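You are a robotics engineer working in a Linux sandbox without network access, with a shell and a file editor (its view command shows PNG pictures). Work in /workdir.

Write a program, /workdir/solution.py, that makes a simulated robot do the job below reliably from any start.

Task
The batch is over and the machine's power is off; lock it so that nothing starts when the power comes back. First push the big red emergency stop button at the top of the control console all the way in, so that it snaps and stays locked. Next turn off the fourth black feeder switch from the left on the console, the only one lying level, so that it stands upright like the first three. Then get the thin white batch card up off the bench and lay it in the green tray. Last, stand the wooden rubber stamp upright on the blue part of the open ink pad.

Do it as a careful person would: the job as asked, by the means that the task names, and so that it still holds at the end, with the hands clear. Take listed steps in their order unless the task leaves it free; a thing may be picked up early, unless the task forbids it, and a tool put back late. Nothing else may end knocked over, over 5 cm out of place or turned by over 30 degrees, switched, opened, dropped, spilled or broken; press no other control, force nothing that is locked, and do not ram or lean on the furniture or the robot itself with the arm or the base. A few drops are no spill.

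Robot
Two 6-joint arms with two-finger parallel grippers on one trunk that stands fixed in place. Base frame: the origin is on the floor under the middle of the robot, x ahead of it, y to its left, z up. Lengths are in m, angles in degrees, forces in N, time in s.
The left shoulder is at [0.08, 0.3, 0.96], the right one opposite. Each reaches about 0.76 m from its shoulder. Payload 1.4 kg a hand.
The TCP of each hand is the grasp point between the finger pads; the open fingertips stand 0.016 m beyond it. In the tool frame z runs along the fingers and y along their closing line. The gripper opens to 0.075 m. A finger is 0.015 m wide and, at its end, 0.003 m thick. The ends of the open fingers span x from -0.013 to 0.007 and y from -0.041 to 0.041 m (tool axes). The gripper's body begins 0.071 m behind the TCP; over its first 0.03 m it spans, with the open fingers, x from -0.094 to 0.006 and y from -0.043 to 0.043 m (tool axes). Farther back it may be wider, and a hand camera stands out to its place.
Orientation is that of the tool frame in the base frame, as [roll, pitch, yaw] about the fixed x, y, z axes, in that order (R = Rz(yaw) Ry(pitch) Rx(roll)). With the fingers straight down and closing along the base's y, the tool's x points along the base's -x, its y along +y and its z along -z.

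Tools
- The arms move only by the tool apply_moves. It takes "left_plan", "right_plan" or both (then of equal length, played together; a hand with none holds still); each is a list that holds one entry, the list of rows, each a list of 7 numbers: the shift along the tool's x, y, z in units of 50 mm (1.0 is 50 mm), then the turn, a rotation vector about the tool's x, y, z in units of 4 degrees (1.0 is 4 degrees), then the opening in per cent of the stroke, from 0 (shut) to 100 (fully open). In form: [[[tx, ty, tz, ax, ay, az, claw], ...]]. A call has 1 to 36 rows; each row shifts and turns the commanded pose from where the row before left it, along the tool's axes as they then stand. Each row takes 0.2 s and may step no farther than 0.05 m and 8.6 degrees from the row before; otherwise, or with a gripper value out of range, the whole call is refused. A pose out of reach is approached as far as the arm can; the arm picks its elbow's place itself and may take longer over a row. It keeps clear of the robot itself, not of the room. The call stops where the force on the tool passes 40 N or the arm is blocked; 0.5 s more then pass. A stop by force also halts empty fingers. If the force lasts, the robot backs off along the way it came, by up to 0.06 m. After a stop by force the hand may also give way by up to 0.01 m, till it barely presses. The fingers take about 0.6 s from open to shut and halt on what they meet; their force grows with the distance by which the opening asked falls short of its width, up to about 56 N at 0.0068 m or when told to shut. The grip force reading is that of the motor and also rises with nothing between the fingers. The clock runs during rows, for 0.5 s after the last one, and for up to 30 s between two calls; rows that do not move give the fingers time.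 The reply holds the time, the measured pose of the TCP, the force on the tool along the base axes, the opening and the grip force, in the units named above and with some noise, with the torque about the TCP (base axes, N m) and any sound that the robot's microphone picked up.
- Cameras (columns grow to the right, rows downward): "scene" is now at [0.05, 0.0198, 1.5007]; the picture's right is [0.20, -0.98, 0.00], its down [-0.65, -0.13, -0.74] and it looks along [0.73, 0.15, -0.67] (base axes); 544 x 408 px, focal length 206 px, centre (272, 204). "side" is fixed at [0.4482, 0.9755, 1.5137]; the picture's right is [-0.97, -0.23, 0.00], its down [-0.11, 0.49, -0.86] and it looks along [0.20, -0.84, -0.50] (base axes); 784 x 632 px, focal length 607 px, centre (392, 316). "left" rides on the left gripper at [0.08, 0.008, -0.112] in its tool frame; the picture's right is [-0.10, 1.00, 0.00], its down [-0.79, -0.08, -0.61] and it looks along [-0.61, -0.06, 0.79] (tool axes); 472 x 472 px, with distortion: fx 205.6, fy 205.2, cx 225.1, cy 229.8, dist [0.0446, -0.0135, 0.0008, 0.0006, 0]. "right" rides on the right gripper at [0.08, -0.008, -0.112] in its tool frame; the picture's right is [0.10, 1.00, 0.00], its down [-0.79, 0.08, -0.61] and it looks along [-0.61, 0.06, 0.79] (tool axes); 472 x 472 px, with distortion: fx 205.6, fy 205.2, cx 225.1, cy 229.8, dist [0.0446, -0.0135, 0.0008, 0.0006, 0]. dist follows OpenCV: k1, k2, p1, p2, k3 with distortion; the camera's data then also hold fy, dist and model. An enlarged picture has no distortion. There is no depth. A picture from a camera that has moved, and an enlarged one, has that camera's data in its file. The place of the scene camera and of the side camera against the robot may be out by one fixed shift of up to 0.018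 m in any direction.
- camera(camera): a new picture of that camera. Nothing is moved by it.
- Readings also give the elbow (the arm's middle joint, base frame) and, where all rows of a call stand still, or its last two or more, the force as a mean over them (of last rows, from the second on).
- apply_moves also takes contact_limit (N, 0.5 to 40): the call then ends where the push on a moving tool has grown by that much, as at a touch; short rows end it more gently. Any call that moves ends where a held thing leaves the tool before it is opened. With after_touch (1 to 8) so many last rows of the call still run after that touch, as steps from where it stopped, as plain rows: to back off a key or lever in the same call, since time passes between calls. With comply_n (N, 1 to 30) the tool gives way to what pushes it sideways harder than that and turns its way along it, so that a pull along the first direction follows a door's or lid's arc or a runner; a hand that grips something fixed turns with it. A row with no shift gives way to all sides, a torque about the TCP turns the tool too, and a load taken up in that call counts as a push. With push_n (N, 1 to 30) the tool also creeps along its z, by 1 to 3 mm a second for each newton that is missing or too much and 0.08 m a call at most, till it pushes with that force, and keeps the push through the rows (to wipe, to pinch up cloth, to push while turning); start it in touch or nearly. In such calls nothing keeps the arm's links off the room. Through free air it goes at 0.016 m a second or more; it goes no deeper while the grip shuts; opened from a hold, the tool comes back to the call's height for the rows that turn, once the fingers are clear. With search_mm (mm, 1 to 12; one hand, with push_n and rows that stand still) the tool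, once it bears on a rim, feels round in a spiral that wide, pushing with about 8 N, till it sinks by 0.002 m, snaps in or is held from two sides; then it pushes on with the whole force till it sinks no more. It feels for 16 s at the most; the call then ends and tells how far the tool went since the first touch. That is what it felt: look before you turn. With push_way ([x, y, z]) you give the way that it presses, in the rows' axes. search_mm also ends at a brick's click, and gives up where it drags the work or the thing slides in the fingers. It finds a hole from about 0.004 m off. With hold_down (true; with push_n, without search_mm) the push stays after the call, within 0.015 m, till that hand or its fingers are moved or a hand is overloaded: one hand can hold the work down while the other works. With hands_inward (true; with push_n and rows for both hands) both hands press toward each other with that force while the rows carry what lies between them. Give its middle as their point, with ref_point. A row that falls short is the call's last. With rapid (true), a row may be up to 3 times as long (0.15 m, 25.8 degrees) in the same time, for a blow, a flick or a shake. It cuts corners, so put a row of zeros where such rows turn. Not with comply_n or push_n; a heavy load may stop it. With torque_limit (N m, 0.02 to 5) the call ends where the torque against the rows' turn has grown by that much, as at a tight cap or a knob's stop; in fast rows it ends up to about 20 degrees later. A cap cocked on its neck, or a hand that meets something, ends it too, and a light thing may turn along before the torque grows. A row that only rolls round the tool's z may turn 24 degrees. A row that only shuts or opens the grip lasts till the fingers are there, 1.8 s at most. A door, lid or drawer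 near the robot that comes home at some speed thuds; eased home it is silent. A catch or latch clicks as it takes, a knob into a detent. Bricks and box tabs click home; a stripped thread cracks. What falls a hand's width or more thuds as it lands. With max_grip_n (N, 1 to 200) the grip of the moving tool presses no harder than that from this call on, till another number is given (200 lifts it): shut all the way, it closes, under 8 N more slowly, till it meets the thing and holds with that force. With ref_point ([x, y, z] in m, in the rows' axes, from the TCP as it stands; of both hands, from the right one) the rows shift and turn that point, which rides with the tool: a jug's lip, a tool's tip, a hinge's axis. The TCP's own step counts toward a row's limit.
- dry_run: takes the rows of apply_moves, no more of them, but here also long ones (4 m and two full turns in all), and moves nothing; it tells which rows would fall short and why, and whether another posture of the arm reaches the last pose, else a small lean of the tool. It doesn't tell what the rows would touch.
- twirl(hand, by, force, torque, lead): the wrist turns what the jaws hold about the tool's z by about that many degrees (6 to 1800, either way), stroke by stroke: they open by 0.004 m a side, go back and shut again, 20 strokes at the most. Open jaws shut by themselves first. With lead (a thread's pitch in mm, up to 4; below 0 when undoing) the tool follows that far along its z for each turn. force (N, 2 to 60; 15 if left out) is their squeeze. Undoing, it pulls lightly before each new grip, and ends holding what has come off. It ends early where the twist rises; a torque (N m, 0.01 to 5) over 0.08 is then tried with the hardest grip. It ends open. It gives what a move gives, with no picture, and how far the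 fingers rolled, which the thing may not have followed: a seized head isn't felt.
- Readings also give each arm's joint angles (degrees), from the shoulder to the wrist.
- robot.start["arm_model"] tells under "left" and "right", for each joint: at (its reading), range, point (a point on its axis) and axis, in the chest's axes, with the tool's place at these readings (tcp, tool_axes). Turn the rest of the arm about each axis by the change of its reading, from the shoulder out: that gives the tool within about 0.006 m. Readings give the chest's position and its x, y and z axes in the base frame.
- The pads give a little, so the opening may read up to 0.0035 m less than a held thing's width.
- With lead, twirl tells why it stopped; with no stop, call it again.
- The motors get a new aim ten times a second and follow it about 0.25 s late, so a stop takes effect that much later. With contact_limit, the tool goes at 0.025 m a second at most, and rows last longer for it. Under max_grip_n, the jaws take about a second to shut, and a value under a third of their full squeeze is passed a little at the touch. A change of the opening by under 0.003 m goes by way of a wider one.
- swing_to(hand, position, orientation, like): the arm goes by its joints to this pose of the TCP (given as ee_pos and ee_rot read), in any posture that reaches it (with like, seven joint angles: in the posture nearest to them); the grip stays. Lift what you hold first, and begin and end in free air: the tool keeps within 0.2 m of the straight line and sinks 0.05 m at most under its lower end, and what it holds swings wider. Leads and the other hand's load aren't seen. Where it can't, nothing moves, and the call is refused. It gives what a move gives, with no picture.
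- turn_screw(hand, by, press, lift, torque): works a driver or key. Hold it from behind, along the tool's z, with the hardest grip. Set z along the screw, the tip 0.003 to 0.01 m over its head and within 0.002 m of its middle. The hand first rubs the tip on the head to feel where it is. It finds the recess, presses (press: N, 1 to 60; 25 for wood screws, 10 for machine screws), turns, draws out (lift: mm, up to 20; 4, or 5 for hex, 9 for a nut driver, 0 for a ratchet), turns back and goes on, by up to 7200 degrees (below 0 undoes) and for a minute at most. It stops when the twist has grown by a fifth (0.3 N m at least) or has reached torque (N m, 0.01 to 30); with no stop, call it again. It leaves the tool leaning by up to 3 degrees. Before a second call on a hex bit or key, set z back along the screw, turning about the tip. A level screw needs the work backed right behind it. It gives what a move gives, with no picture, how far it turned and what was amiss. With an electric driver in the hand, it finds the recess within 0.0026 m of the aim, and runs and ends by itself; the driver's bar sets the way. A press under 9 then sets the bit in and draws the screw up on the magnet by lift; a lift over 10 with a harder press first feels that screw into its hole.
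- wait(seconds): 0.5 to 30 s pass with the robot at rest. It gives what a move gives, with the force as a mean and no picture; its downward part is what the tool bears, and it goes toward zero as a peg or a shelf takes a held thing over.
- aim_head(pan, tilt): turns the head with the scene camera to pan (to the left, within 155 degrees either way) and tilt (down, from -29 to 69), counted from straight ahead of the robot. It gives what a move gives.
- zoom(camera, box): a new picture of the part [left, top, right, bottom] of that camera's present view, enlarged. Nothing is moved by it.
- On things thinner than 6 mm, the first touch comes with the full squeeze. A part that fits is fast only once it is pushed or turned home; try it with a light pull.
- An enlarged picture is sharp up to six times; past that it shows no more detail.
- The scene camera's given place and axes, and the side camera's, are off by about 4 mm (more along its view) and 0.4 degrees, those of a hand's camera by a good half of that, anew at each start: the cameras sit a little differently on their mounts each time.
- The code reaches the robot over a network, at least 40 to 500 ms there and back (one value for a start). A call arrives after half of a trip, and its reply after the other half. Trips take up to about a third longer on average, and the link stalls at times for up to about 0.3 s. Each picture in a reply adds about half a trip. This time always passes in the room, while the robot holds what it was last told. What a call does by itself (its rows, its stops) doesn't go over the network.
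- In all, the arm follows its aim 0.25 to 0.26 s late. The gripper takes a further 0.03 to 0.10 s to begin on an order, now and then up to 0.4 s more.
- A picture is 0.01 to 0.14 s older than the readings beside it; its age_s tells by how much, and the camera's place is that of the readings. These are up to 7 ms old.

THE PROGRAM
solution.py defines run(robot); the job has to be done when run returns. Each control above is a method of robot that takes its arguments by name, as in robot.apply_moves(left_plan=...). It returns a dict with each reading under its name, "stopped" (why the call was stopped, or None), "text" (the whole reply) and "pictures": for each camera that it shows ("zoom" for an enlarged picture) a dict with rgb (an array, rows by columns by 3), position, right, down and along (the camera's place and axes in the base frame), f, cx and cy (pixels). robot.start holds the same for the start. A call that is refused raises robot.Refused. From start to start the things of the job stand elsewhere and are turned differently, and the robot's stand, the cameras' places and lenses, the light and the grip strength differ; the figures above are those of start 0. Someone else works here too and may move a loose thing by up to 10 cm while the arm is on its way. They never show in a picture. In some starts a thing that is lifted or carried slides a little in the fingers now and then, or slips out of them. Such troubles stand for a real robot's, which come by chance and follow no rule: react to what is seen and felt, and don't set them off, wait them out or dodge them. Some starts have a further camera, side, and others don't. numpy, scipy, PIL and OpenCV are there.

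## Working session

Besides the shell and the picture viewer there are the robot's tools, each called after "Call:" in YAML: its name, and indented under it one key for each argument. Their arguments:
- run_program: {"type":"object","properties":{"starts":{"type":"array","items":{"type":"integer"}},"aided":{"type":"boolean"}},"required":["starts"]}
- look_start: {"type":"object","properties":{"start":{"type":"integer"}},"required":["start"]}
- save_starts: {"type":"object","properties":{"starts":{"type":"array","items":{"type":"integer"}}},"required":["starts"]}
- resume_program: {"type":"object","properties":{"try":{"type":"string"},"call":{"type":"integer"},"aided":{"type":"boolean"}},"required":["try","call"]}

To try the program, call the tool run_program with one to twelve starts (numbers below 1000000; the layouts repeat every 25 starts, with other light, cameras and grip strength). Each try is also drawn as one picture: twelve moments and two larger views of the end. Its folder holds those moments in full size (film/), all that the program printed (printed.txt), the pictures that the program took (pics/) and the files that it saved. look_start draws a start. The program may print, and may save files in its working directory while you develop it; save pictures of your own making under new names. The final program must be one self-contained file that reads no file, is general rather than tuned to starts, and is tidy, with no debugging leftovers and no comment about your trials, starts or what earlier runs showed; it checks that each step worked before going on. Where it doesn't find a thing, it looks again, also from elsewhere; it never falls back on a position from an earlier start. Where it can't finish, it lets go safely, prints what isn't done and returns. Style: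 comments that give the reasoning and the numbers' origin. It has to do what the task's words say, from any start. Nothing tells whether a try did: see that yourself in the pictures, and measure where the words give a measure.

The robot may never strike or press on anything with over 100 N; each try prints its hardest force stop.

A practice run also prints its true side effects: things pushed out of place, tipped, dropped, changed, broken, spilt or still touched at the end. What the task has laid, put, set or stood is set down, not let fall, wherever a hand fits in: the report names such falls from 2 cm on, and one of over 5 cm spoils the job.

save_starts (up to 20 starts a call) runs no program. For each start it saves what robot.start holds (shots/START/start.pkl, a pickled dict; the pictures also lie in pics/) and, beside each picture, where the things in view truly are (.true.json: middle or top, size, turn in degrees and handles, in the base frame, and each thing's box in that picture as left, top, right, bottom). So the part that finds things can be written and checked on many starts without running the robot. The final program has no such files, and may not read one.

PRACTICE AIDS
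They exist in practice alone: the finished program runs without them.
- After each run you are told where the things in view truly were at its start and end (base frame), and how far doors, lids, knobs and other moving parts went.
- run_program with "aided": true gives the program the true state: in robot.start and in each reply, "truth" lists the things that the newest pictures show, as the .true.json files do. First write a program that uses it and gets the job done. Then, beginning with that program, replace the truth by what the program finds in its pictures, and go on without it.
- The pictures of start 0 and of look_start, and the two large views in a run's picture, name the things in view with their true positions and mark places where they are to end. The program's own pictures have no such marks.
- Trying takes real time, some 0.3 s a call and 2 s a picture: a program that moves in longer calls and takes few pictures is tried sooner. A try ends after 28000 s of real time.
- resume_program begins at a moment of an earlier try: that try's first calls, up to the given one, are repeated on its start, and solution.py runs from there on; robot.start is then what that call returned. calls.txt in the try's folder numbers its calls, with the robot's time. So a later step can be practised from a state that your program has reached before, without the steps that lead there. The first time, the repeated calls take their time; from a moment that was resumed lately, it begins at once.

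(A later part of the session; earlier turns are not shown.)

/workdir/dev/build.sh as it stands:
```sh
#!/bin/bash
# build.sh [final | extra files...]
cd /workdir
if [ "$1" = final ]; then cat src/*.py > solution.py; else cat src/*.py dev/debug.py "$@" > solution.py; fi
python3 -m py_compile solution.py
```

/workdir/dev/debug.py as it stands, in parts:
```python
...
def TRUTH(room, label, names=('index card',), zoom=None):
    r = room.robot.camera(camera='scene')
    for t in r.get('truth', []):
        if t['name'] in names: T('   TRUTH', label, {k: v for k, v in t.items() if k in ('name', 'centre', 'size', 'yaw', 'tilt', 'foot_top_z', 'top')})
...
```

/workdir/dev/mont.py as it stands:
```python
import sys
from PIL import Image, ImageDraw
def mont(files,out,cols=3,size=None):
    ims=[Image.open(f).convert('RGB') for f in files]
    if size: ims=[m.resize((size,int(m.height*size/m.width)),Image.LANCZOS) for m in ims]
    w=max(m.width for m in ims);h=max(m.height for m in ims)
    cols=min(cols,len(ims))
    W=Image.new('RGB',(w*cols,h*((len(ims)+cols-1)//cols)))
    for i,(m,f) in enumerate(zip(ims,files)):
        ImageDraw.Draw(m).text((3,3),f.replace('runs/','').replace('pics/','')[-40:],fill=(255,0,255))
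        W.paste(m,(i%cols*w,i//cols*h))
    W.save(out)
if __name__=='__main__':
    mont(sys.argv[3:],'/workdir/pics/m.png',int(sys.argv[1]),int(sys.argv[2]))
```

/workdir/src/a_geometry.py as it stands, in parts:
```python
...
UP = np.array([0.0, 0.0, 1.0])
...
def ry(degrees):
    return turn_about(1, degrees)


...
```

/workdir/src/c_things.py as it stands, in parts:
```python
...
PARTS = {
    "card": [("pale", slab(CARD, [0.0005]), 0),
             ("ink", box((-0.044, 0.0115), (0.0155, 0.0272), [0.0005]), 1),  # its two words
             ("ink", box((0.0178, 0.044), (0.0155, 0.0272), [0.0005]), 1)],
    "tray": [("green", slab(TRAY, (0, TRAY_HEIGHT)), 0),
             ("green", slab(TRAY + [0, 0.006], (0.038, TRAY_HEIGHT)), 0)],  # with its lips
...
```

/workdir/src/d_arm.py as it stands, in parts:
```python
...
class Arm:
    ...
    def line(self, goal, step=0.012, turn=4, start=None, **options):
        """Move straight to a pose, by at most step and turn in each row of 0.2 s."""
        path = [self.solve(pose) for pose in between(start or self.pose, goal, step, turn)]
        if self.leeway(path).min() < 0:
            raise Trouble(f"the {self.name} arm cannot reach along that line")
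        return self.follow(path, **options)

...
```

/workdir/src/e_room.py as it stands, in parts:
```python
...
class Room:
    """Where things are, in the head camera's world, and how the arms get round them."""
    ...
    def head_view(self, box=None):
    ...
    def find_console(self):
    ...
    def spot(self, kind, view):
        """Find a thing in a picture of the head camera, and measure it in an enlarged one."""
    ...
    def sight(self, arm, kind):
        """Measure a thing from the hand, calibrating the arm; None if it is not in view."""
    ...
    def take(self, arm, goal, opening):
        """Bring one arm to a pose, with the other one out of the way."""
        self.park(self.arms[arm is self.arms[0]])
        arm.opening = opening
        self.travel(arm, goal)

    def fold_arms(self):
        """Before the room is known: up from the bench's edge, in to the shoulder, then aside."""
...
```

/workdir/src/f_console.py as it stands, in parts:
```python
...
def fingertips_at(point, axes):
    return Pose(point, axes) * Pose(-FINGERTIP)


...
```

Call:
run_program:
  starts: [4,2]
  aided: true

```text
start 4: the program crashed; ended at 74 s after 51 calls; force stops 0; side effects: none; picture: runs/011_start4/film.png
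truly, at the start (base frame, m): emergency stop middle [0.738, 0.32, 1.175], slid to 0.0 (shut 0.0, open 0.008); end cap feeder switch middle [0.757, 0.417, 1.015], turned to 90.0 degrees (shut 0.0, open 90.0); index card middle [0.385, 0.259, 0.88], turned 179.0 degrees; passed tray middle [0.463, 0.008, 0.9], turned 165.0 degrees; rubber stamp middle [0.646, 0.319, 0.919], turned -138.0 degrees; ink pad top [0.357, 0.6, 0.894], turned -128.0 degrees; ink pad middle [0.385, 0.578, 0.888], turned -128.0 degrees; kitchen scale tare button middle [0.564, -0.415, 0.899], slid to -0.0 (shut 0.0, open 0.002); tools drawer middle [0.531, 0.32, 0.766], slid to 0.0 (shut 0.0, open 0.4); kitchen scale middle [0.65, -0.36, 0.889], turned -90.0 degrees; left cupboard door middle [0.319, -0.573, 0.466], turned to 0.0 degrees (shut 0.0, open 110.0)
truly, at the end (base frame, m): emergency stop middle [0.738, 0.32, 1.175], slid to 0.0 (shut 0.0, open 0.008); end cap feeder switch middle [0.757, 0.417, 1.015], turned to 90.0 degrees (shut 0.0, open 90.0); index card middle [0.318, 0.259, 0.88], turned 179.0 degrees; passed tray middle [0.463, 0.008, 0.9], turned 165.0 degrees; rubber stamp middle [0.646, 0.319, 0.919], turned -138.0 degrees; ink pad top [0.357, 0.6, 0.894], turned -128.0 degrees; tools drawer middle [0.531, 0.32, 0.766], slid to 0.0 (shut 0.0, open 0.4); ink pad middle [0.385, 0.578, 0.888], turned -128.0 degrees; keys drawer middle [0.531, 0.32, 0.651], slid to 0.0 (shut 0.0, open 0.4); left press button middle [0.712, 0.166, 0.945], slid to -0.0 (shut 0.0, open 0.004); pressure regulator middle [0.758, 0.36, 0.932], turned to 120.0 degrees (shut -120.0, open 120.0); feed rate knob middle [0.758, 0.32, 1.015], turned to 0.0 degrees (shut -120.0, open 120.0); right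 press button middle [0.712, 0.034, 0.945], slid to -0.0 (shut 0.0, open 0.004)
truly, parts that move: emergency stop slides from 0 (shut) to 8 (open) mm: 0 at the start, 0 to 0 on the way, 0 at the end; end cap feeder switch turns from 0 (shut) to 90 (open) degrees: 90 at the start, 90 to 90 on the way, 90 at the end; kitchen scale tare button slides from 0 (shut) to 2 (open) mm: -0 at the start, -0 to -0 on the way, -0 at the end; tools drawer slides from 0 (shut) to 400 (open) mm: 0 at the start, 0 to 0 on the way, 0 at the end; left cupboard door turns from 0 (shut) to 110 (open) degrees: 0 at the start, 0 to 0 on the way, 0 at the end; left press button slides from 0 (shut) to 4 (open) mm: -0 at the start, -0 to -0 on the way, -0 at the end; keys drawer slides from 0 (shut) to 400 (open) mm: 0 at the start, 0 to 0 on the way, 0 at the end; feed rate knob turns from -120 (shut) to 120 (open) degrees: 0 at the start, 0 to 0 on the way, 0 at the end
Traceback (most recent call last):
  File "solution.py", line 1494, in run
    slide_card(room,lays)
    ~~~~~~~~~~^^^^^^^^^^^
  File "solution.py", line 1356, in slide_card
    card = room.confirm(arm, "card", 0.015)
  File "solution.py", line 980, in confirm
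    raise Trouble(f"the {arm.name} hand's camera does not see the {kind}")
<run_path>.Trouble: the left hand's camera does not see the card

start 2: the program crashed; ended at 90 s after 50 calls; force stops 0; side effects: none; picture: runs/011_start2/film.png
truly, at the start (base frame, m): emergency stop middle [0.788, -0.23, 1.175], slid to 0.0 (shut 0.0, open 0.008); end cap feeder switch middle [0.807, -0.133, 1.015], turned to 90.0 degrees (shut 0.0, open 90.0); index card middle [0.471, -0.237, 0.88], turned -180.0 degrees; passed tray middle [0.454, -0.412, 0.9], turned -22.0 degrees; rubber stamp middle [0.461, -0.164, 0.919], turned -122.0 degrees; ink pad top [0.415, 0.065, 0.894], turned -158.0 degrees; ink pad middle [0.429, 0.031, 0.888], turned -158.0 degrees; tools drawer middle [0.581, -0.23, 0.766], slid to 0.0 (shut 0.0, open 0.4); keys drawer middle [0.581, -0.23, 0.651], slid to 0.0 (shut 0.0, open 0.4)
truly, at the end (base frame, m): emergency stop middle [0.788, -0.23, 1.175], slid to 0.0 (shut 0.0, open 0.008); end cap feeder switch middle [0.807, -0.133, 1.015], turned to 90.0 degrees (shut 0.0, open 90.0); index card middle [0.351, -0.235, 0.88], turned -180.0 degrees; passed tray middle [0.454, -0.412, 0.9], turned -22.0 degrees; rubber stamp middle [0.461, -0.164, 0.919], turned -122.0 degrees; ink pad top [0.415, 0.065, 0.894], turned -158.0 degrees; tools drawer middle [0.581, -0.23, 0.766], slid to 0.0 (shut 0.0, open 0.4); ink pad middle [0.429, 0.031, 0.888], turned -158.0 degrees; keys drawer middle [0.581, -0.23, 0.651], slid to 0.0 (shut 0.0, open 0.4); left press button middle [0.762, -0.384, 0.945], slid to -0.0 (shut 0.0, open 0.004)
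truly, parts that move: emergency stop slides from 0 (shut) to 8 (open) mm: 0 at the start, 0 to 0 on the way, 0 at the end; end cap feeder switch turns from 0 (shut) to 90 (open) degrees: 90 at the start, 90 to 90 on the way, 90 at the end; tools drawer slides from 0 (shut) to 400 (open) mm: 0 at the start, 0 to 0 on the way, 0 at the end; keys drawer slides from 0 (shut) to 400 (open) mm: 0 at the start, 0 to 0 on the way, 0 at the end; left press button slides from 0 (shut) to 4 (open) mm: -0 at the start, -0 to -0 on the way, -0 at the end; pressure regulator turns from -120 (shut) to 120 (open) degrees: 120 at the start, 120 to 120 on the way, 120 at the end; feed rate knob turns from -120 (shut) to 120 (open) degrees: 0 at the start, 0 to 0 on the way, 0 at the end; clear button slides from 0 (shut) to 4 (open) mm: -0 at the start, -0 to -0 on the way, -0 at the end
Traceback (most recent call last):
  File "solution.py", line 1494, in run
    slide_card(room,lays)
    ~~~~~~~~~~^^^^^^^^^^^
  File "solution.py", line 1356, in slide_card
    card = room.confirm(arm, "card", 0.015)
  File "solution.py", line 980, in confirm
    raise Trouble(f"the {arm.name} hand's camera does not see the {kind}")
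<run_path>.Trouble: the right hand's camera does not see the card
```

```bash
cd /workdir && cut -c1-200 runs/011_start4/trace.txt | tail -n +21; cut -c1-200 runs/011_start2/trace.txt | tail -n +21 | grep -v -e search -e 'fit #'; ls runs/011_start4/fit*; python3 dev/mont.py 4 400 runs/011_start4/fit0[5-9].jpg runs/011_start2/fit0[5-9].jpg runs/011_start2/fit1*.jpg
```

```text
   fit #4 wood agree 0.68 n 49
   note stamp [0.6545 0.3288 0.8784] 38 console frame [-0.1238 -0.0021] 38
   TRUTH start {'name': 'index card', 'centre': [0.385, 0.259, 0.88], 'size': [0.127, 0.076, 0.001], 'yaw': 179.0, 'tilt': 0, 'foot_top_z': [0.88, 0.881]}
   choose the card {'left': (162, 195, 1.83), 'right': (0, 195, -inf)}
  24.4 l sweep<travel<take 21 p [0.4014 0.2696 0.9622] lag [ 1. -2. -1.] F [-1.  1.  0.] tq [0.04, 0.06, 0.05] w 0.0 40.7  
   search card f 205 score 0.78 [0.3929 0.2533 0.8784] 180
   search card f 420 score 0.69 [0.3929 0.2533 0.8784] 180
   fit #5 pale agree 0.80 n 157
   learn agree 0.80 n 157 tool moved [ 5.2 11.1 -6.7] [1.7 1.7 0.1] left [-1.5 -0.9 -0.1] [ 0.  -0.3  0.1] err [-0.5  1.5 -0.2  0.6  1.5 -0.6] [ 6.  3.  1. -0.  0.  0.]
   note card [0.3934 0.2685 0.8784] 179 console frame [-0.385  -0.0622] 179
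  26.7 l line<slide_card<_run_code 4 p [0.3998 0.2707 0.9196] lag [-1. -4.  2.] F [ 8. -2.  2.] tq [0.1, 0.07, 0.0] w 0.0 40.2  
   search card f 205 score 0.71 [0.3934 0.2685 0.8784] 180
   search card f 372 score 0.63 [0.3934 0.2685 0.8784] 180
   fit #6 pale agree 0.79 n 140
   learn agree 0.79 n 140 tool moved [ 0.5  0.3 -0.6] [0.3 0.3 0.1] left [-0.8 -0.3  0. ] [-0.3 -0.2 -0.1] err [-0.5  1.8 -0.4  0.8  1.8 -0.6] [ 7.  3.  1. -0.  0.  0.]
   note card [0.3926 0.2682 0.8784] 179 console frame [-0.3858 -0.0625] 179
  29.7 l line<slide_card<_run_code 7 p [0.3995 0.2675 0.8913] lag [-3. -3. -8.] F [ 2. -1.  4.] tq [0.09, 0.1, -0.01] w 0.0 40.0  
  33.3 l line<slide_card<_run_code 15 p [0.3185 0.2659 0.8953] lag [-9.  1. -6.] F [4. 1. 3.] tq [0.04, -0.01, -0.06] w 0.0 40.0  
  35.2 l line<slide_card<_run_code 6 p [0.3091 0.2691 0.8997] lag [2. 1. 3.] F [ 0. -1. -2.] tq [-0.02, -0.04, 0.01] w 0.0 39.6  
  36.7 l line<slide_card<_run_code 4 p [0.3094 0.2697 0.9382] lag [1. 1. 4.] F [-1.  1. -3.] tq [-0.04, 0.0, 0.05] w 0.0 40.7  
  41.0 l sweep<travel<park 18 p [0.0457 0.5389 1.0358] lag [-0. -0.  4.] F [ 0.  1. -1.] tq [0.04, 0.02, 0.07] w 0.0 40.6  
   TRUTH dragged {'name': 'index card', 'centre': [0.334, 0.259, 0.88], 'size': [0.127, 0.076, 0.001], 'yaw': 179.0, 'tilt': 0, 'foot_top_z': [0.88, 0.881]}
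   search card f 234 score 0.80 [0.2904 0.3188 0.8784] 90
   search card f 1168 score 0.67 [0.2924 0.2788 0.8784] 90
   fit #7 pale agree 0.39 n 65
   search card f 234 score 0.71 [0.3444 0.2708 0.8784] 180
   search card f 1164 score 0.72 [0.3444 0.2688 0.8784] 180
   fit #8 pale agree 0.84 n 134
   note card [0.3435 0.2695 0.8784] 179 console frame [-0.4348 -0.0611] 179
   choose the card {'left': (163, 195, 2.0), 'right': (4, 195, 0.39)}
  49.5 l sweep<travel<take 18 p [0.3538 0.2682 0.9616] lag [-0. -1.  0.] F [-3.  0. -1.] tq [0.04, 0.02, -0.06] w 0.0 40.0  
   search card f 205 score 0.73 [0.3415 0.2675 0.8784] 180
   search card f 446 score 0.65 [0.3435 0.2675 0.8784] 180
   fit #9 pale agree 0.80 n 153
   learn agree 0.80 n 153 tool moved [0.7 0.9 0.3] [ 0.1 -0.2 -0. ] left [-0.6 -1.2 -0. ] [-0.   0.1  0.2] err [-0.5  1.7 -0.4  0.7  1.9 -0.7] [ 7.  3.  1. -0.  0. -0.]
   note card [0.343  0.2683 0.8784] 179 console frame [-0.4354 -0.0623] 179
  51.8 l line<slide_card<_run_code 4 p [0.353  0.269  0.9199] lag [-2. -0. -4.] F [ 0. -1.  2.] tq [0.0, 0.04, -0.01] w 0.0 40.0  
   search card f 205 score 0.56 [0.343  0.2703 0.8784] 180
   search card f 378 score 0.50 [0.343  0.2683 0.8784] 180
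   fit #10 pale agree 0.76 n 129
   learn agree 0.76 n 129 tool moved [ 0.3 -0.4  0.1] [ 0. -0. -0.] left [-0.5  0.6 -0. ] [-0.3 -0.1  0. ] err [-0.4  1.8 -0.5  0.8  2.  -0.6] [ 7.  3.  1. -0.  0. -0.]
   note card [0.3425 0.2689 0.8784] 179 console frame [-0.4358 -0.0618] 179
  54.8 l line<slide_card<_run_code 7 p [0.3509 0.2687 0.8914] lag [-2. -0. -5.] F [-0.  1.  2.] tq [0.03, -0.05, -0.03] w 0.0 40.1  
  56.8 l line<slide_card<_run_code 7 p [0.3152 0.2681 0.8934] lag [-4. -1. -2.] F [ 4. -0.  2.] tq [0.09, 0.01, -0.05] w 0.0 40.4  
  58.7 l line<slide_card<_run_code 6 p [0.3116 0.2697 0.9006] lag [1. 1. 4.] F [ 1. -0. -3.] tq [-0.04, -0.01, -0.02] w 0.0 40.2  
  60.2 l line<slide_card<_run_code 4 p [0.3123 0.2696 0.9413] lag [-0.  1.  3.] F [-1.  0. -2.] tq [-0.04, -0.05, -0.03] w 0.0 39.6  
  64.5 l sweep<travel<park 17 p [0.0481 0.5415 1.0366] lag [-3. -3.  1.] F [-1.  1. -1.] tq [0.05, -0.05, 0.0] w 0.0 40.6  
   TRUTH dragged {'name': 'index card', 'centre': [0.318, 0.259, 0.88], 'size': [0.127, 0.076, 0.001], 'yaw': 179.0, 'tilt': 0, 'foot_top_z': [0.88, 0.881]}
   search card f 234 score 0.73 [0.3284 0.2688 0.8784] 180
   search card f 1137 score 0.69 [0.3284 0.2688 0.8784] 180
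   fit #11 pale agree 0.84 n 135
   note card [0.3273 0.2696 0.8784] 179 console frame [-0.4511 -0.0611] 179
   choose the card {'left': (163, 195, 2.0), 'right': (6, 195, 0.63)}
  71.1 l sweep<travel<take 17 p [0.334  0.2723 0.9623] lag [ 0. -1. -1.] F [-5.  1. -3.] tq [-0.01, -0.04, 0.01] w 0.0 39.9  
   search card f 205 score 0.73 [0.3273 0.2696 0.8784] 180
   search card f 469 score 0.65 [0.3273 0.2676 0.8784] 180
   fit #12 pale agree 0.78 n 151
   learn agree 0.78 n 151 tool moved [ 0.1  0.5 -0.5] [ 0.1 -0.  -0. ] left [-0.5 -0.9  0.3] [-0.   0.1  0.1] err [-0.4  1.7 -0.4  0.7  2.1 -0.7] [ 7.  3.  1. -0.  0. -0.]
   note card [0.3268 0.2687 0.8784] 179 console frame [-0.4515 -0.0619] 179
  73.5 l line<slide_card<_run_code 4 p [0.337  0.2696 0.9193] lag [-2. -1. -4.] F [-1.  0.  2.] tq [0.04, 0.01, 0.0] w 0.0 40.1  
   search card f 205 score 0.77 [0.2988 0.1767 0.8784] 90
   search card f 302 score 0.65 [0.2988 0.1767 0.8784] 90
   fit #13 pale agree 0.39 n 73
!! Trouble the left hand's camera does not see the card
   note stamp [ 0.4491 -0.1725  0.8752] 57 console frame [-0.3573  0.0661] 57
   TRUTH start {'name': 'index card', 'centre': [0.471, -0.237, 0.88], 'size': [0.127, 0.076, 0.001], 'yaw': -180.0, 'tilt': 0, 'foot_top_z': [0.88, 0.881]}
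   choose the card {'left': (0, 195, -inf), 'right': (79, 195, 1.61)}
  30.8 r sweep<travel<take 26 p [ 0.4693 -0.2449  0.955 ] lag [ 1.  1. -2.] F [-4. -2. -2.] tq [0.03, -0.07, 0.1] w 0.0 40.9  
   learn agree 0.78 n 135 tool moved [-7.5 -9.8 -2.3] [-0.7 -1.2 -0.1] left [2.1 1.1 0.3] [ 0.1  0.5 -0.1] err [-0.4 -1.   1.1 -1.2  0.8 -0.5] [-9. -4. -4.  0. -0.  0.]
   note card [ 0.4622 -0.2448  0.8752] 180 console frame [-0.3436 -0.0061] -180
  33.7 r line<slide_card<_run_code 4 p [ 0.4683 -0.2434  0.9153] lag [-1.  3. -5.] F [ 0. -1.  1.] tq [-0.04, 0.07, 0.05] w 0.0 41.0  
   learn agree 0.81 n 118 tool moved [-0.1 -0.3 -0.2] [-0.1 -0.2 -0.1] left [0.1 0.3 0.2] [0.3 0.3 0. ] err [-0.4 -1.1  1.2 -1.4  0.9 -0.4] [-9. -4. -5.  0. -1.  0.]
   note card [ 0.4624 -0.2445  0.8752] 180 console frame [-0.3435 -0.0057] -180
  37.0 r line<slide_card<_run_code 6 p [ 0.4696 -0.2419  0.8935] lag [ -2.   3. -13.] F [3. 0. 4.] tq [-0.03, 0.06, -0.02] w 0.0 40.8  
  42.4 r line<slide_card<_run_code 23 p [ 0.3469 -0.2805  0.8916] lag [-9. -2. -3.] F [5. 1. 2.] tq [-0.03, -0.04, -0.06] w 0.0 40.7  
  44.4 r line<slide_card<_run_code 6 p [ 0.3366 -0.2826  0.8968] lag [ 3. -1.  5.] F [-0.  0. -2.] tq [0.05, -0.03, -0.05] w 0.0 41.0  
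  46.0 r line<slide_card<_run_code 4 p [ 0.3368 -0.2826  0.9347] lag [ 2. -1.  7.] F [ 0.  0. -3.] tq [0.03, -0.03, -0.01] w 0.0 40.8  
  50.6 r sweep<travel<park 19 p [ 0.029  -0.5372  1.0319] lag [ 1. -0.  0.] F [ 1. -3.  3.] tq [0.08, 0.05, -0.07] w 0.0 41.0  
   TRUTH dragged {'name': 'index card', 'centre': [0.371, -0.267, 0.88], 'size': [0.127, 0.076, 0.001], 'yaw': 179.0, 'tilt': 0, 'foot_top_z': [0.88, 0.881]}
   note card [ 0.3599 -0.2751  0.8752] 178 console frame [-0.4457 -0.0372] 179
   choose the card {'left': (0, 195, -inf), 'right': (152, 195, 1.83)}
  60.2 r sweep<travel<take 28 p [ 0.3687 -0.2734  0.958 ] lag [-2.  0. -4.] F [-5. -1. -1.] tq [0.06, -0.02, 0.03] w 0.0 40.7  
   learn agree 0.79 n 150 tool moved [-0.1 -0.   1.4] [-0.1 -0.5  0. ] left [1.1 0.  0.1] [-0.1  0.3 -0. ] err [-0.4 -1.4  1.2 -1.6  1.1 -0.5] [-10.  -4.  -5.   1.  -0.   0.]
   note card [ 0.361  -0.2751  0.8752] 178 console frame [-0.4447 -0.0372] 179
  63.3 r line<slide_card<_run_code 4 p [ 0.3665 -0.2758  0.9147] lag [-1. -0. -3.] F [4. 2. 2.] tq [-0.07, 0.05, -0.04] w 0.0 40.8  
   learn agree 0.78 n 139 tool moved [-0.1  0.5  0.1] [ 0.1 -0.2  0.1] left [ 0.4 -0.5  0.1] [-0.3  0.3 -0.1] err [-0.4 -1.5  1.3 -1.7  1.1 -0.5] [-10.  -4.  -5.   1.  -0.   0.]
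   note card [ 0.3613 -0.2755  0.8752] 178 console frame [-0.4443 -0.0377] 179
  66.5 r line<slide_card<_run_code 6 p [ 0.3681 -0.2757  0.8931] lag [ -2.  -0. -11.] F [ 3. -0.  8.] tq [-0.02, 0.06, -0.05] w 0.0 40.5  
  69.1 r line<slide_card<_run_code 9 p [ 0.3455 -0.2385  0.8931] lag [-8.  5. -4.] F [ 4. -1.  3.] tq [-0.08, 0.01, 0.05] w 0.0 40.8  
  71.1 r line<slide_card<_run_code 6 p [ 0.3367 -0.2357  0.8959] lag [2. 4. 6.] F [-1. -0. -3.] tq [-0.03, -0.07, 0.01] w 0.0 40.7  
  72.7 r line<slide_card<_run_code 4 p [ 0.337  -0.235   0.9357] lag [1. 3. 6.] F [ 1. -0. -2.] tq [0.02, -0.05, 0.03] w 0.0 41.0  
  77.8 r sweep<travel<park 21 p [ 0.0299 -0.5388  1.0322] lag [-0.  2. -1.] F [ 0. -4.  2.] tq [0.02, 0.05, -0.05] w 0.0 41.1  
   TRUTH dragged {'name': 'index card', 'centre': [0.351, -0.235, 0.88], 'size': [0.127, 0.076, 0.001], 'yaw': -180.0, 'tilt': 0, 'foot_top_z': [0.88, 0.881]}
   note card [ 0.3399 -0.2432  0.8752] 180 console frame [-0.466  -0.0055] -180
   choose the card {'left': (11, 195, 0.81), 'right': (159, 195, 1.83)}
  85.5 r sweep<travel<take 19 p [ 0.3472 -0.2424  0.9563] lag [3. 0. 0.] F [-0. -1.  0.] tq [0.01, 0.09, 0.04] w 0.0 40.9  
   learn agree 0.78 n 151 tool moved [-0.6 -0.2  0.1] [-0.1 -0.  -0. ] left [1.1 0.2 0. ] [0.1 0.1 0. ] err [-0.3 -1.7  1.4 -1.7  1.2 -0.5] [-10.  -4.  -5.   1.  -0.   0.]
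   note card [ 0.3409 -0.243   0.8752] 180 console frame [-0.4649 -0.0053] -180
  88.5 r line<slide_card<_run_code 4 p [ 0.3451 -0.2423  0.9155] lag [-0.  0. -3.] F [ 2. -1.  2.] tq [-0.07, 0.07, -0.09] w 0.0 40.3  
!! Trouble the right hand's camera does not see the card
runs/011_start4/fit00.jpg
runs/011_start4/fit01.jpg
runs/011_start4/fit02.jpg
runs/011_start4/fit03.jpg
runs/011_start4/fit04.jpg
runs/011_start4/fit05.jpg
runs/011_start4/fit06.jpg
runs/011_start4/fit07.jpg
runs/011_start4/fit08.jpg
runs/011_start4/fit09.jpg
runs/011_start4/fit10.jpg
runs/011_start4/fit11.jpg
runs/011_start4/fit12.jpg
runs/011_start4/fit13.jpg
```

View /workdir/pics/m.png

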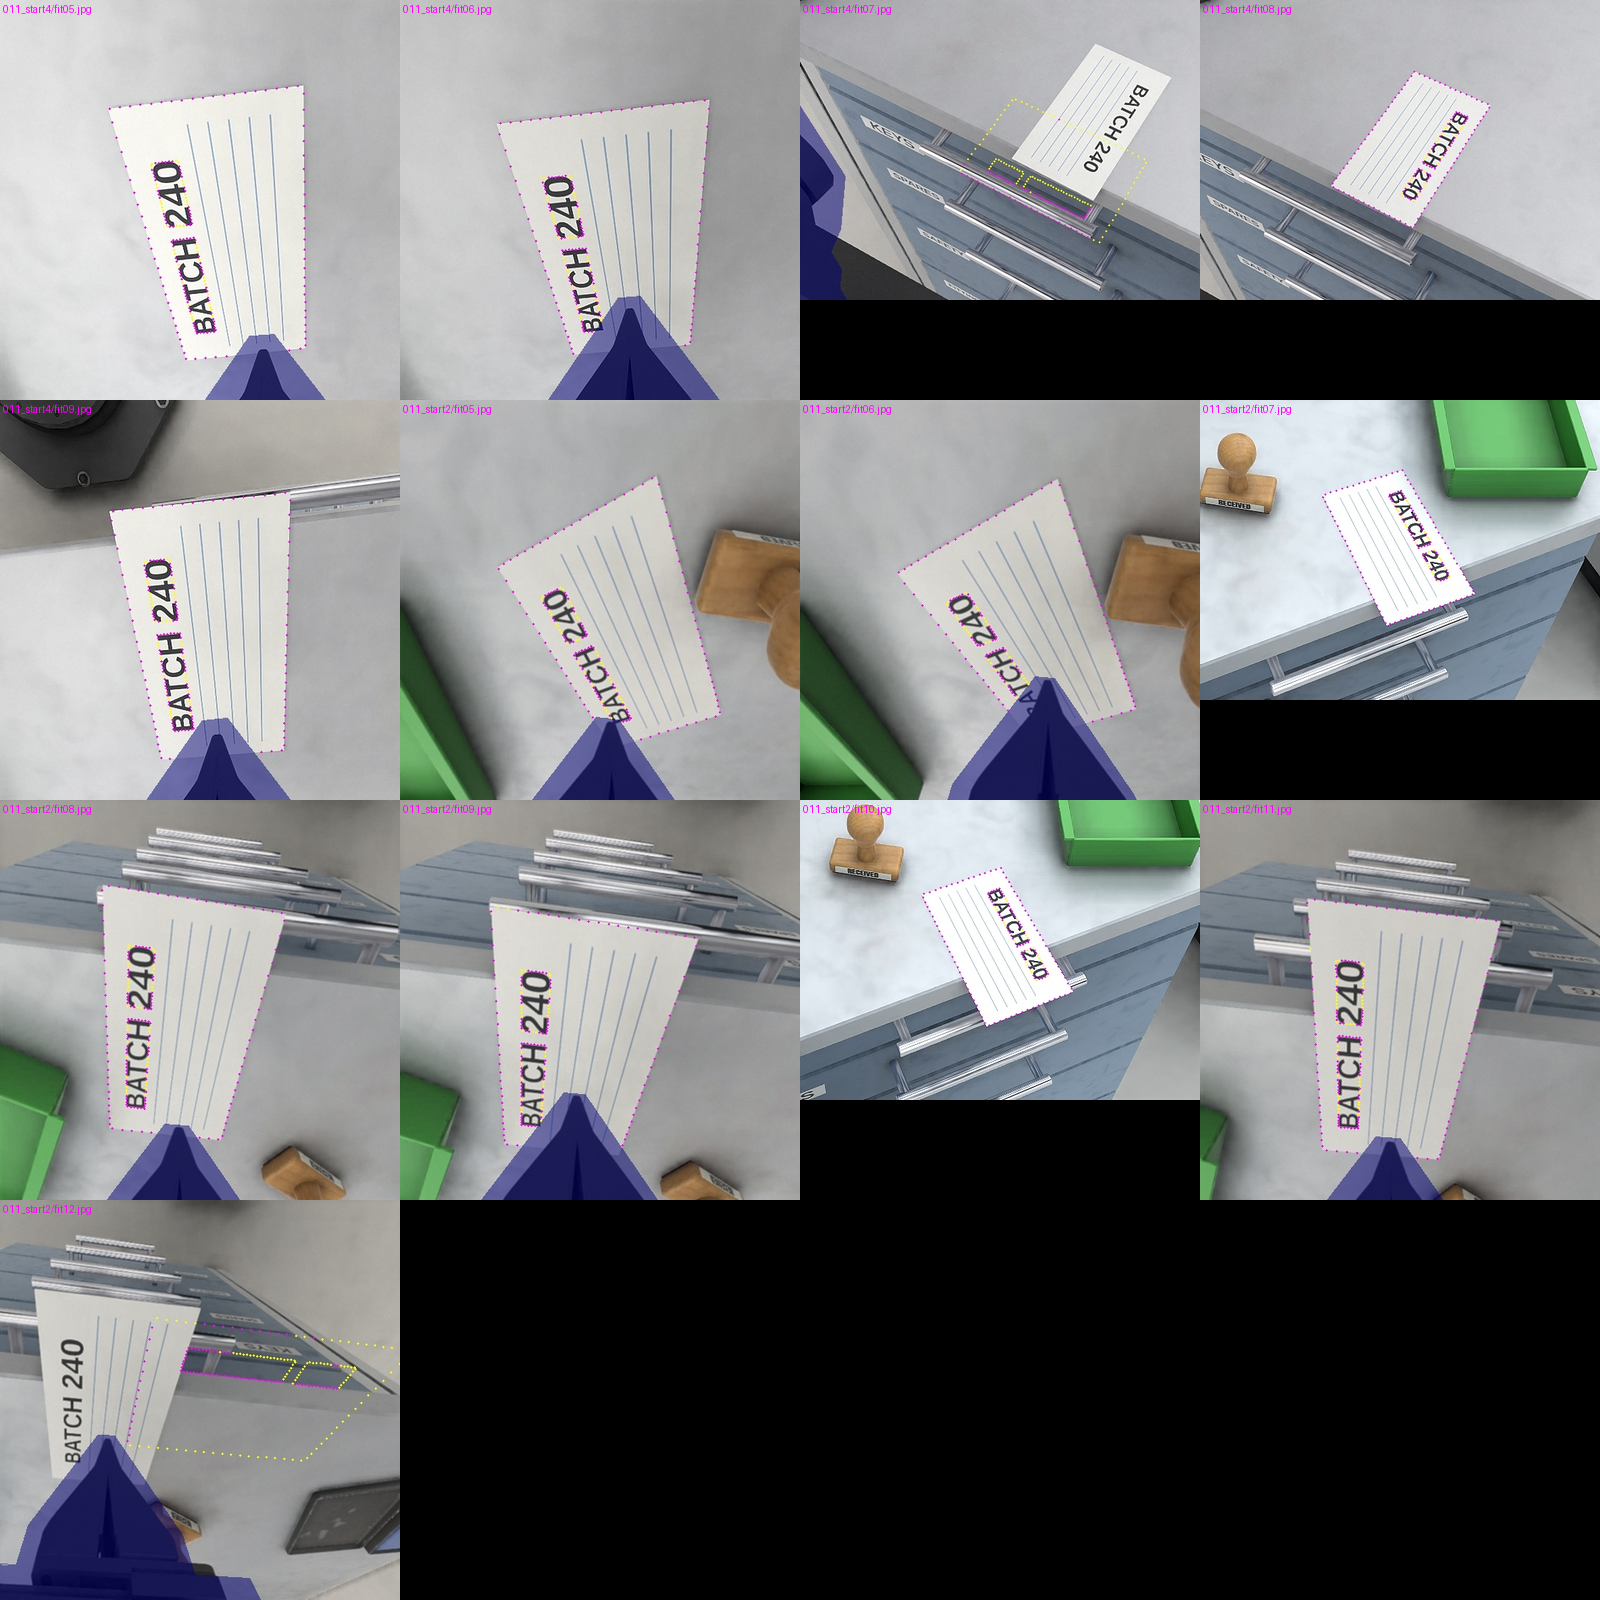

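```bash
cd /workdir && cat > dev/x3.py <<'E'
def run(robot):
    room=Room(robot);room.fold_arms();room.find_console()
    v=room.head_view()
    for k in PARTS: room.spot(k,v)
    c=room.console;card=room.things['card'];inward=c.R[:,0]
    arm=room.arms[int(card.p[1]<0)]
    axes=c.R@ry(175)
    def press(x,h): return fingertips_at(card.p+x*inward+h*UP,axes)
    room.take(arm,press(0.03,0.07),0.0);room.sight(arm,'card');arm.line(press(0.03,0.02));card=room.sight(arm,'card')
    x=0.03;h=0.02
    for d,step in ((0.006,0.006),(0.012,0.006),(0.02,0.006),(0.012,0.002)):
        arm.line(press(x,-d),step=0.005,start=press(x,h),free=False);h=-d
        TRUTH(room,'down %g'%d)
        for k in range(2):
            arm.line(press(x-0.016,h),step=step,start=press(x,h),free=False);x-=0.016
            TRUTH(room,'moved')
    arm.line(press(x,0.005),step=0.003,start=press(x,h),free=False);TRUTH(room,'lifted')
E
dev/build.sh dev/x3.py
```

```text
(no output)
```

Call:
run_program:
  starts: [5]
  aided: true

```text
start 5: the program crashed; ended at 20 s after 15 calls; force stops 0; side effects: none; picture: runs/012_start5/film.png
truly, at the start (base frame, m): emergency stop middle [0.788, -0.23, 1.175], slid to 0.0 (shut 0.0, open 0.008); end cap feeder switch middle [0.807, -0.133, 1.015], turned to 90.0 degrees (shut 0.0, open 90.0); index card middle [0.519, -0.242, 0.88], turned 180.0 degrees; passed tray middle [0.522, -0.481, 0.9], turned -144.0 degrees; rubber stamp middle [0.525, -0.322, 0.919], turned -168.0 degrees; ink pad top [0.474, 0.039, 0.894], turned -167.0 degrees; ink pad middle [0.482, 0.004, 0.888], turned -167.0 degrees; tools drawer middle [0.581, -0.23, 0.766], slid to 0.0 (shut 0.0, open 0.4); keys drawer middle [0.581, -0.23, 0.651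], slid to 0.0 (shut 0.0, open 0.4)
truly, at the end (base frame, m): emergency stop middle [0.788, -0.23, 1.175], slid to 0.0 (shut 0.0, open 0.008); end cap feeder switch middle [0.807, -0.133, 1.015], turned to 90.0 degrees (shut 0.0, open 90.0); index card middle [0.519, -0.242, 0.88], turned 180.0 degrees; passed tray middle [0.522, -0.481, 0.9], turned -144.0 degrees; rubber stamp middle [0.525, -0.322, 0.919], turned -168.0 degrees; ink pad top [0.474, 0.039, 0.894], turned -167.0 degrees
truly, parts that move: emergency stop slides from 0 (shut) to 8 (open) mm: 0 at the start, 0 to 0 on the way, 0 at the end; end cap feeder switch turns from 0 (shut) to 90 (open) degrees: 90 at the start, 90 to 90 on the way, 90 at the end; tools drawer slides from 0 (shut) to 400 (open) mm: 0 at the start, 0 to 0 on the way, 0 at the end; keys drawer slides from 0 (shut) to 400 (open) mm: 0 at the start, 0 to 0 on the way, 0 at the end
Traceback (most recent call last):
  File "solution.py", line 1495, in run
    room.take(arm,press(0.03,0.07),0.0);room.sight(arm,'card');arm.line(press(0.03,0.02));card=room.sight(arm,'card')
    ~~~~~~~~~^^^^^^^^^^^^^^^^^^^^^^^^^^
  File "solution.py", line 1117, in take
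    self.travel(arm, goal)
    ~~~~~~~~~~~^^^^^^^^^^^
  File "solution.py", line 1082, in travel
    raise Trouble(f"the {arm.name} arm cannot reach there")
<run_path>.Trouble: the right arm cannot reach there
```

```bash
cd /workdir && R=$(ls -d runs/* | tail -1); cut -c1-150 $R/trace.txt | tail -n +21 | grep -v -e search -e 'fit #' | sed "s/{'name': 'index card', //; s/, 'size.*'yaw/ yaw/; s/<_run_code<_run_module_as_main//"
```

```text
   note stamp [ 0.545  -0.3226  0.876 ] 8 console frame [-0.2937 -0.0909] 8
!! Trouble the right arm cannot reach there
```

```bash
cd /workdir && sed -i 's/ry(175)/ry(160)/' dev/x3.py && dev/build.sh dev/x3.py; cat > dev/tr.sh <<'E'
#!/bin/bash
# tr.sh RUNDIR [from-pattern]
cd /workdir; R=${1:-$(ls -d runs/* | tail -1)}
sed -n "/${2:-.}/,\$p" $R/trace.txt | grep -v -e '  search' -e 'fit #' | sed "s/{'name': 'index card', //; s/, 'size[^]]*\]//; s/<_run_code//; s/<_run_module_as_main//; s/ err .*//; s/ tq \[[^]]*\]//" | cut -c1-${3:-190}
E
chmod +x dev/tr.sh
```

```text
(no output)
```

Call:
run_program:
  starts: [5]
  aided: true

```text
start 5: the program ran to its end; ended at 51 s after 47 calls; force stops 0; side effects: none; picture: runs/013_start5/film.png
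truly, at the start (base frame, m): emergency stop middle [0.788, -0.23, 1.175], slid to 0.0 (shut 0.0, open 0.008); end cap feeder switch middle [0.807, -0.133, 1.015], turned to 90.0 degrees (shut 0.0, open 90.0); index card middle [0.519, -0.242, 0.88], turned 180.0 degrees; passed tray middle [0.522, -0.481, 0.9], turned -144.0 degrees; rubber stamp middle [0.525, -0.322, 0.919], turned -168.0 degrees; ink pad top [0.474, 0.039, 0.894], turned -167.0 degrees; ink pad middle [0.482, 0.004, 0.888], turned -167.0 degrees; tools drawer middle [0.581, -0.23, 0.766], slid to 0.0 (shut 0.0, open 0.4); keys drawer middle [0.581, -0.23, 0.651], slid to 0.0 (shut 0.0, open 0.4)
truly, at the end (base frame, m): emergency stop middle [0.788, -0.23, 1.175], slid to 0.0 (shut 0.0, open 0.008); end cap feeder switch middle [0.807, -0.133, 1.015], turned to 90.0 degrees (shut 0.0, open 90.0); index card middle [0.419, -0.239, 0.88], turned -179.0 degrees; passed tray middle [0.522, -0.481, 0.9], turned -144.0 degrees; rubber stamp middle [0.525, -0.322, 0.919], turned -168.0 degrees; ink pad top [0.474, 0.039, 0.894], turned -167.0 degrees; tools drawer middle [0.581, -0.23, 0.766], slid to 0.0 (shut 0.0, open 0.4); ink pad middle [0.482, 0.004, 0.888], turned -167.0 degrees; keys drawer middle [0.581, -0.23, 0.651], slid to 0.0 (shut 0.0, open 0.4); left press button middle [0.762, -0.384, 0.945], slid to -0.0 (shut 0.0, open 0.004); pressure regulator middle [0.808, -0.19, 0.932], turned to 120.0 degrees (shut -120.0, open 120.0); feed rate knob middle [0.808, -0.23, 1.015], turned to 0.0 degrees (shut -120.0, open 120.0); spares drawer middle [0.573, -0.23, 0.508], slid to 0.0 (shut 0.0, open 0.4); air shut-off valve middle [0.808, -0.07, 0.932], turned to 90.0 degrees (shut 0.0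, open 90.0); clear button middle [0.812, -0.265, 1.085], slid to -0.0 (shut 0.0, open 0.004); slides button middle [0.812, -0.199, 1.085], slid to -0.0 (shut 0.0, open 0.004)
truly, parts that move: emergency stop slides from 0 (shut) to 8 (open) mm: 0 at the start, 0 to 0 on the way, 0 at the end; end cap feeder switch turns from 0 (shut) to 90 (open) degrees: 90 at the start, 90 to 90 on the way, 90 at the end; tools drawer slides from 0 (shut) to 400 (open) mm: 0 at the start, 0 to 0 on the way, 0 at the end; keys drawer slides from 0 (shut) to 400 (open) mm: 0 at the start, 0 to 0 on the way, 0 at the end; left press button slides from 0 (shut) to 4 (open) mm: -0 at the start, -0 to -0 on the way, -0 at the end; feed rate knob turns from -120 (shut) to 120 (open) degrees: 0 at the start, 0 to 0 on the way, 0 at the end; pressure regulator turns from -120 (shut) to 120 (open) degrees: 120 at the start, 120 to 120 on the way, 120 at the end; clear button slides from 0 (shut) to 4 (open) mm: -0 at the start, -0 to -0 on the way, -0 at the end
```

```bash
cd /workdir && dev/tr.sh "" "note stamp" 130
```

```text
   note stamp [ 0.5449 -0.3228  0.8758] 8 console frame [-0.2938 -0.0909] 8
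  28.6 r sweep<travel<take 36 p [ 0.5631 -0.2477  0.9556] lag [ 0.  2. -3.] F [ 2. -1.  1.] w 0.0 41.9  
   learn agree 0.75 n 116 tool moved [ 3.8  0.5 -3.7] [ 0.1 -0.6 -0. ] left [4.6 0.6 0.1] [-0.1  0.1 -0. ]
   note card [ 0.5253 -0.2387  0.8758] 178 console frame [-0.3135 -0.0069] 178
  30.8 r line 4 p [ 0.5625 -0.2437  0.9074] lag [1. 2. 7.] F [ 1.  0. -0.] w 0.0 41.6  
   learn agree 0.80 n 118 tool moved [ 0.5 -0.7 -1. ] [ 0.3  0.1 -0. ] left [-0.2  0.2  0.1] [-0.3  0.  -0. ]
   note card [ 0.5251 -0.2386  0.8758] 178 console frame [-0.3136 -0.0068] 178
  33.3 r line 6 p [ 0.5484 -0.2381  0.8921] lag [ -2.   2. -12.] F [6. 2. 6.] w 0.0 41.4  
   TRUTH down 0.006 'centre': [0.521, -0.242, 0.88], 'yaw': 180.0, 'tilt': 0, 'foot_top_z': [0.88, 0.881]}
  34.6 r line 3 p [ 0.5409 -0.238   0.893 ] lag [-9.  2. -3.] F [10.  1.  2.] w 0.0 41.2  
   TRUTH moved 'centre': [0.516, -0.242, 0.88], 'yaw': 180.0, 'tilt': 0, 'foot_top_z': [0.88, 0.881]}
  35.8 r line 3 p [ 0.5243 -0.2382  0.893 ] lag [-9.  2. -3.] F [6. 1. 2.] w 0.0 41.0  
   TRUTH moved 'centre': [0.505, -0.242, 0.88], 'yaw': 180.0, 'tilt': 0, 'foot_top_z': [0.88, 0.881]}
  36.9 r line 2 p [ 0.5243 -0.2379  0.8919] lag [-10.   1. -18.] F [2. 1. 7.] w 0.0 41.8  
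   TRUTH down 0.012 'centre': [0.505, -0.242, 0.88], 'yaw': 180.0, 'tilt': 0, 'foot_top_z': [0.88, 0.881]}
  38.2 r line 3 p [ 0.5156 -0.2375  0.8928] lag [-16.   1.  -9.] F [7. 0. 2.] w 0.0 41.2  
   TRUTH moved 'centre': [0.499, -0.241, 0.88], 'yaw': 180.0, 'tilt': 0, 'foot_top_z': [0.88, 0.881]}
  39.5 r line 3 p [ 0.5006 -0.2372  0.8927] lag [-17.   1.  -9.] F [ 6. -0.  3.] w 0.0 41.5  
   TRUTH moved 'centre': [0.486, -0.241, 0.88], 'yaw': 180.0, 'tilt': 0, 'foot_top_z': [0.88, 0.881]}
  40.6 r line 2 p [ 0.5003 -0.2371  0.8918] lag [-18.   0. -25.] F [ 5. -1. 10.] w 0.0 41.5  
   TRUTH down 0.02 'centre': [0.486, -0.241, 0.88], 'yaw': 180.0, 'tilt': 0, 'foot_top_z': [0.88, 0.881]}
  41.9 r line 3 p [ 0.4938 -0.2364  0.8924] lag [-26.   1. -17.] F [ 5. -1.  3.] w 0.0 41.5  
   TRUTH moved 'centre': [0.481, -0.24, 0.88], 'yaw': 180.0, 'tilt': 0, 'foot_top_z': [0.88, 0.881]}
  43.1 r line 3 p [ 0.4792 -0.2357  0.8922] lag [-27.  -1. -17.] F [6. 1. 5.] w 0.0 41.2  
   TRUTH moved 'centre': [0.467, -0.239, 0.88], 'yaw': 180.0, 'tilt': 0, 'foot_top_z': [0.88, 0.881]}
  44.2 r line 2 p [ 0.4689 -0.2361  0.8928] lag [-16.   1.  -6.] F [ 0. -0.  1.] w 0.0 41.4  
   TRUTH down 0.012 'centre': [0.457, -0.239, 0.88], 'yaw': -180.0, 'tilt': 0, 'foot_top_z': [0.88, 0.881]}
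  46.7 r line 9 p [ 0.4533 -0.2368  0.8929] lag [-18.   0. -10.] F [ 8. -0.  4.] w 0.0 42.1  
   TRUTH moved 'centre': [0.442, -0.24, 0.88], 'yaw': -180.0, 'tilt': 0, 'foot_top_z': [0.88, 0.881]}
  49.2 r line 9 p [ 0.4376 -0.2364  0.8928] lag [-18.  -0. -10.] F [ 4. -0.  4.] w 0.0 41.8  
   TRUTH moved 'centre': [0.427, -0.239, 0.88], 'yaw': -180.0, 'tilt': 0, 'foot_top_z': [0.88, 0.881]}
  51.1 r line 6 p [ 0.42  -0.238  0.897] lag [1. 3. 6.] F [ 3.  0. -1.] w 0.0 41.6  
   TRUTH lifted 'centre': [0.419, -0.239, 0.88], 'yaw': -179.0, 'tilt': 0, 'foot_top_z': [0.88, 0.881]}
```

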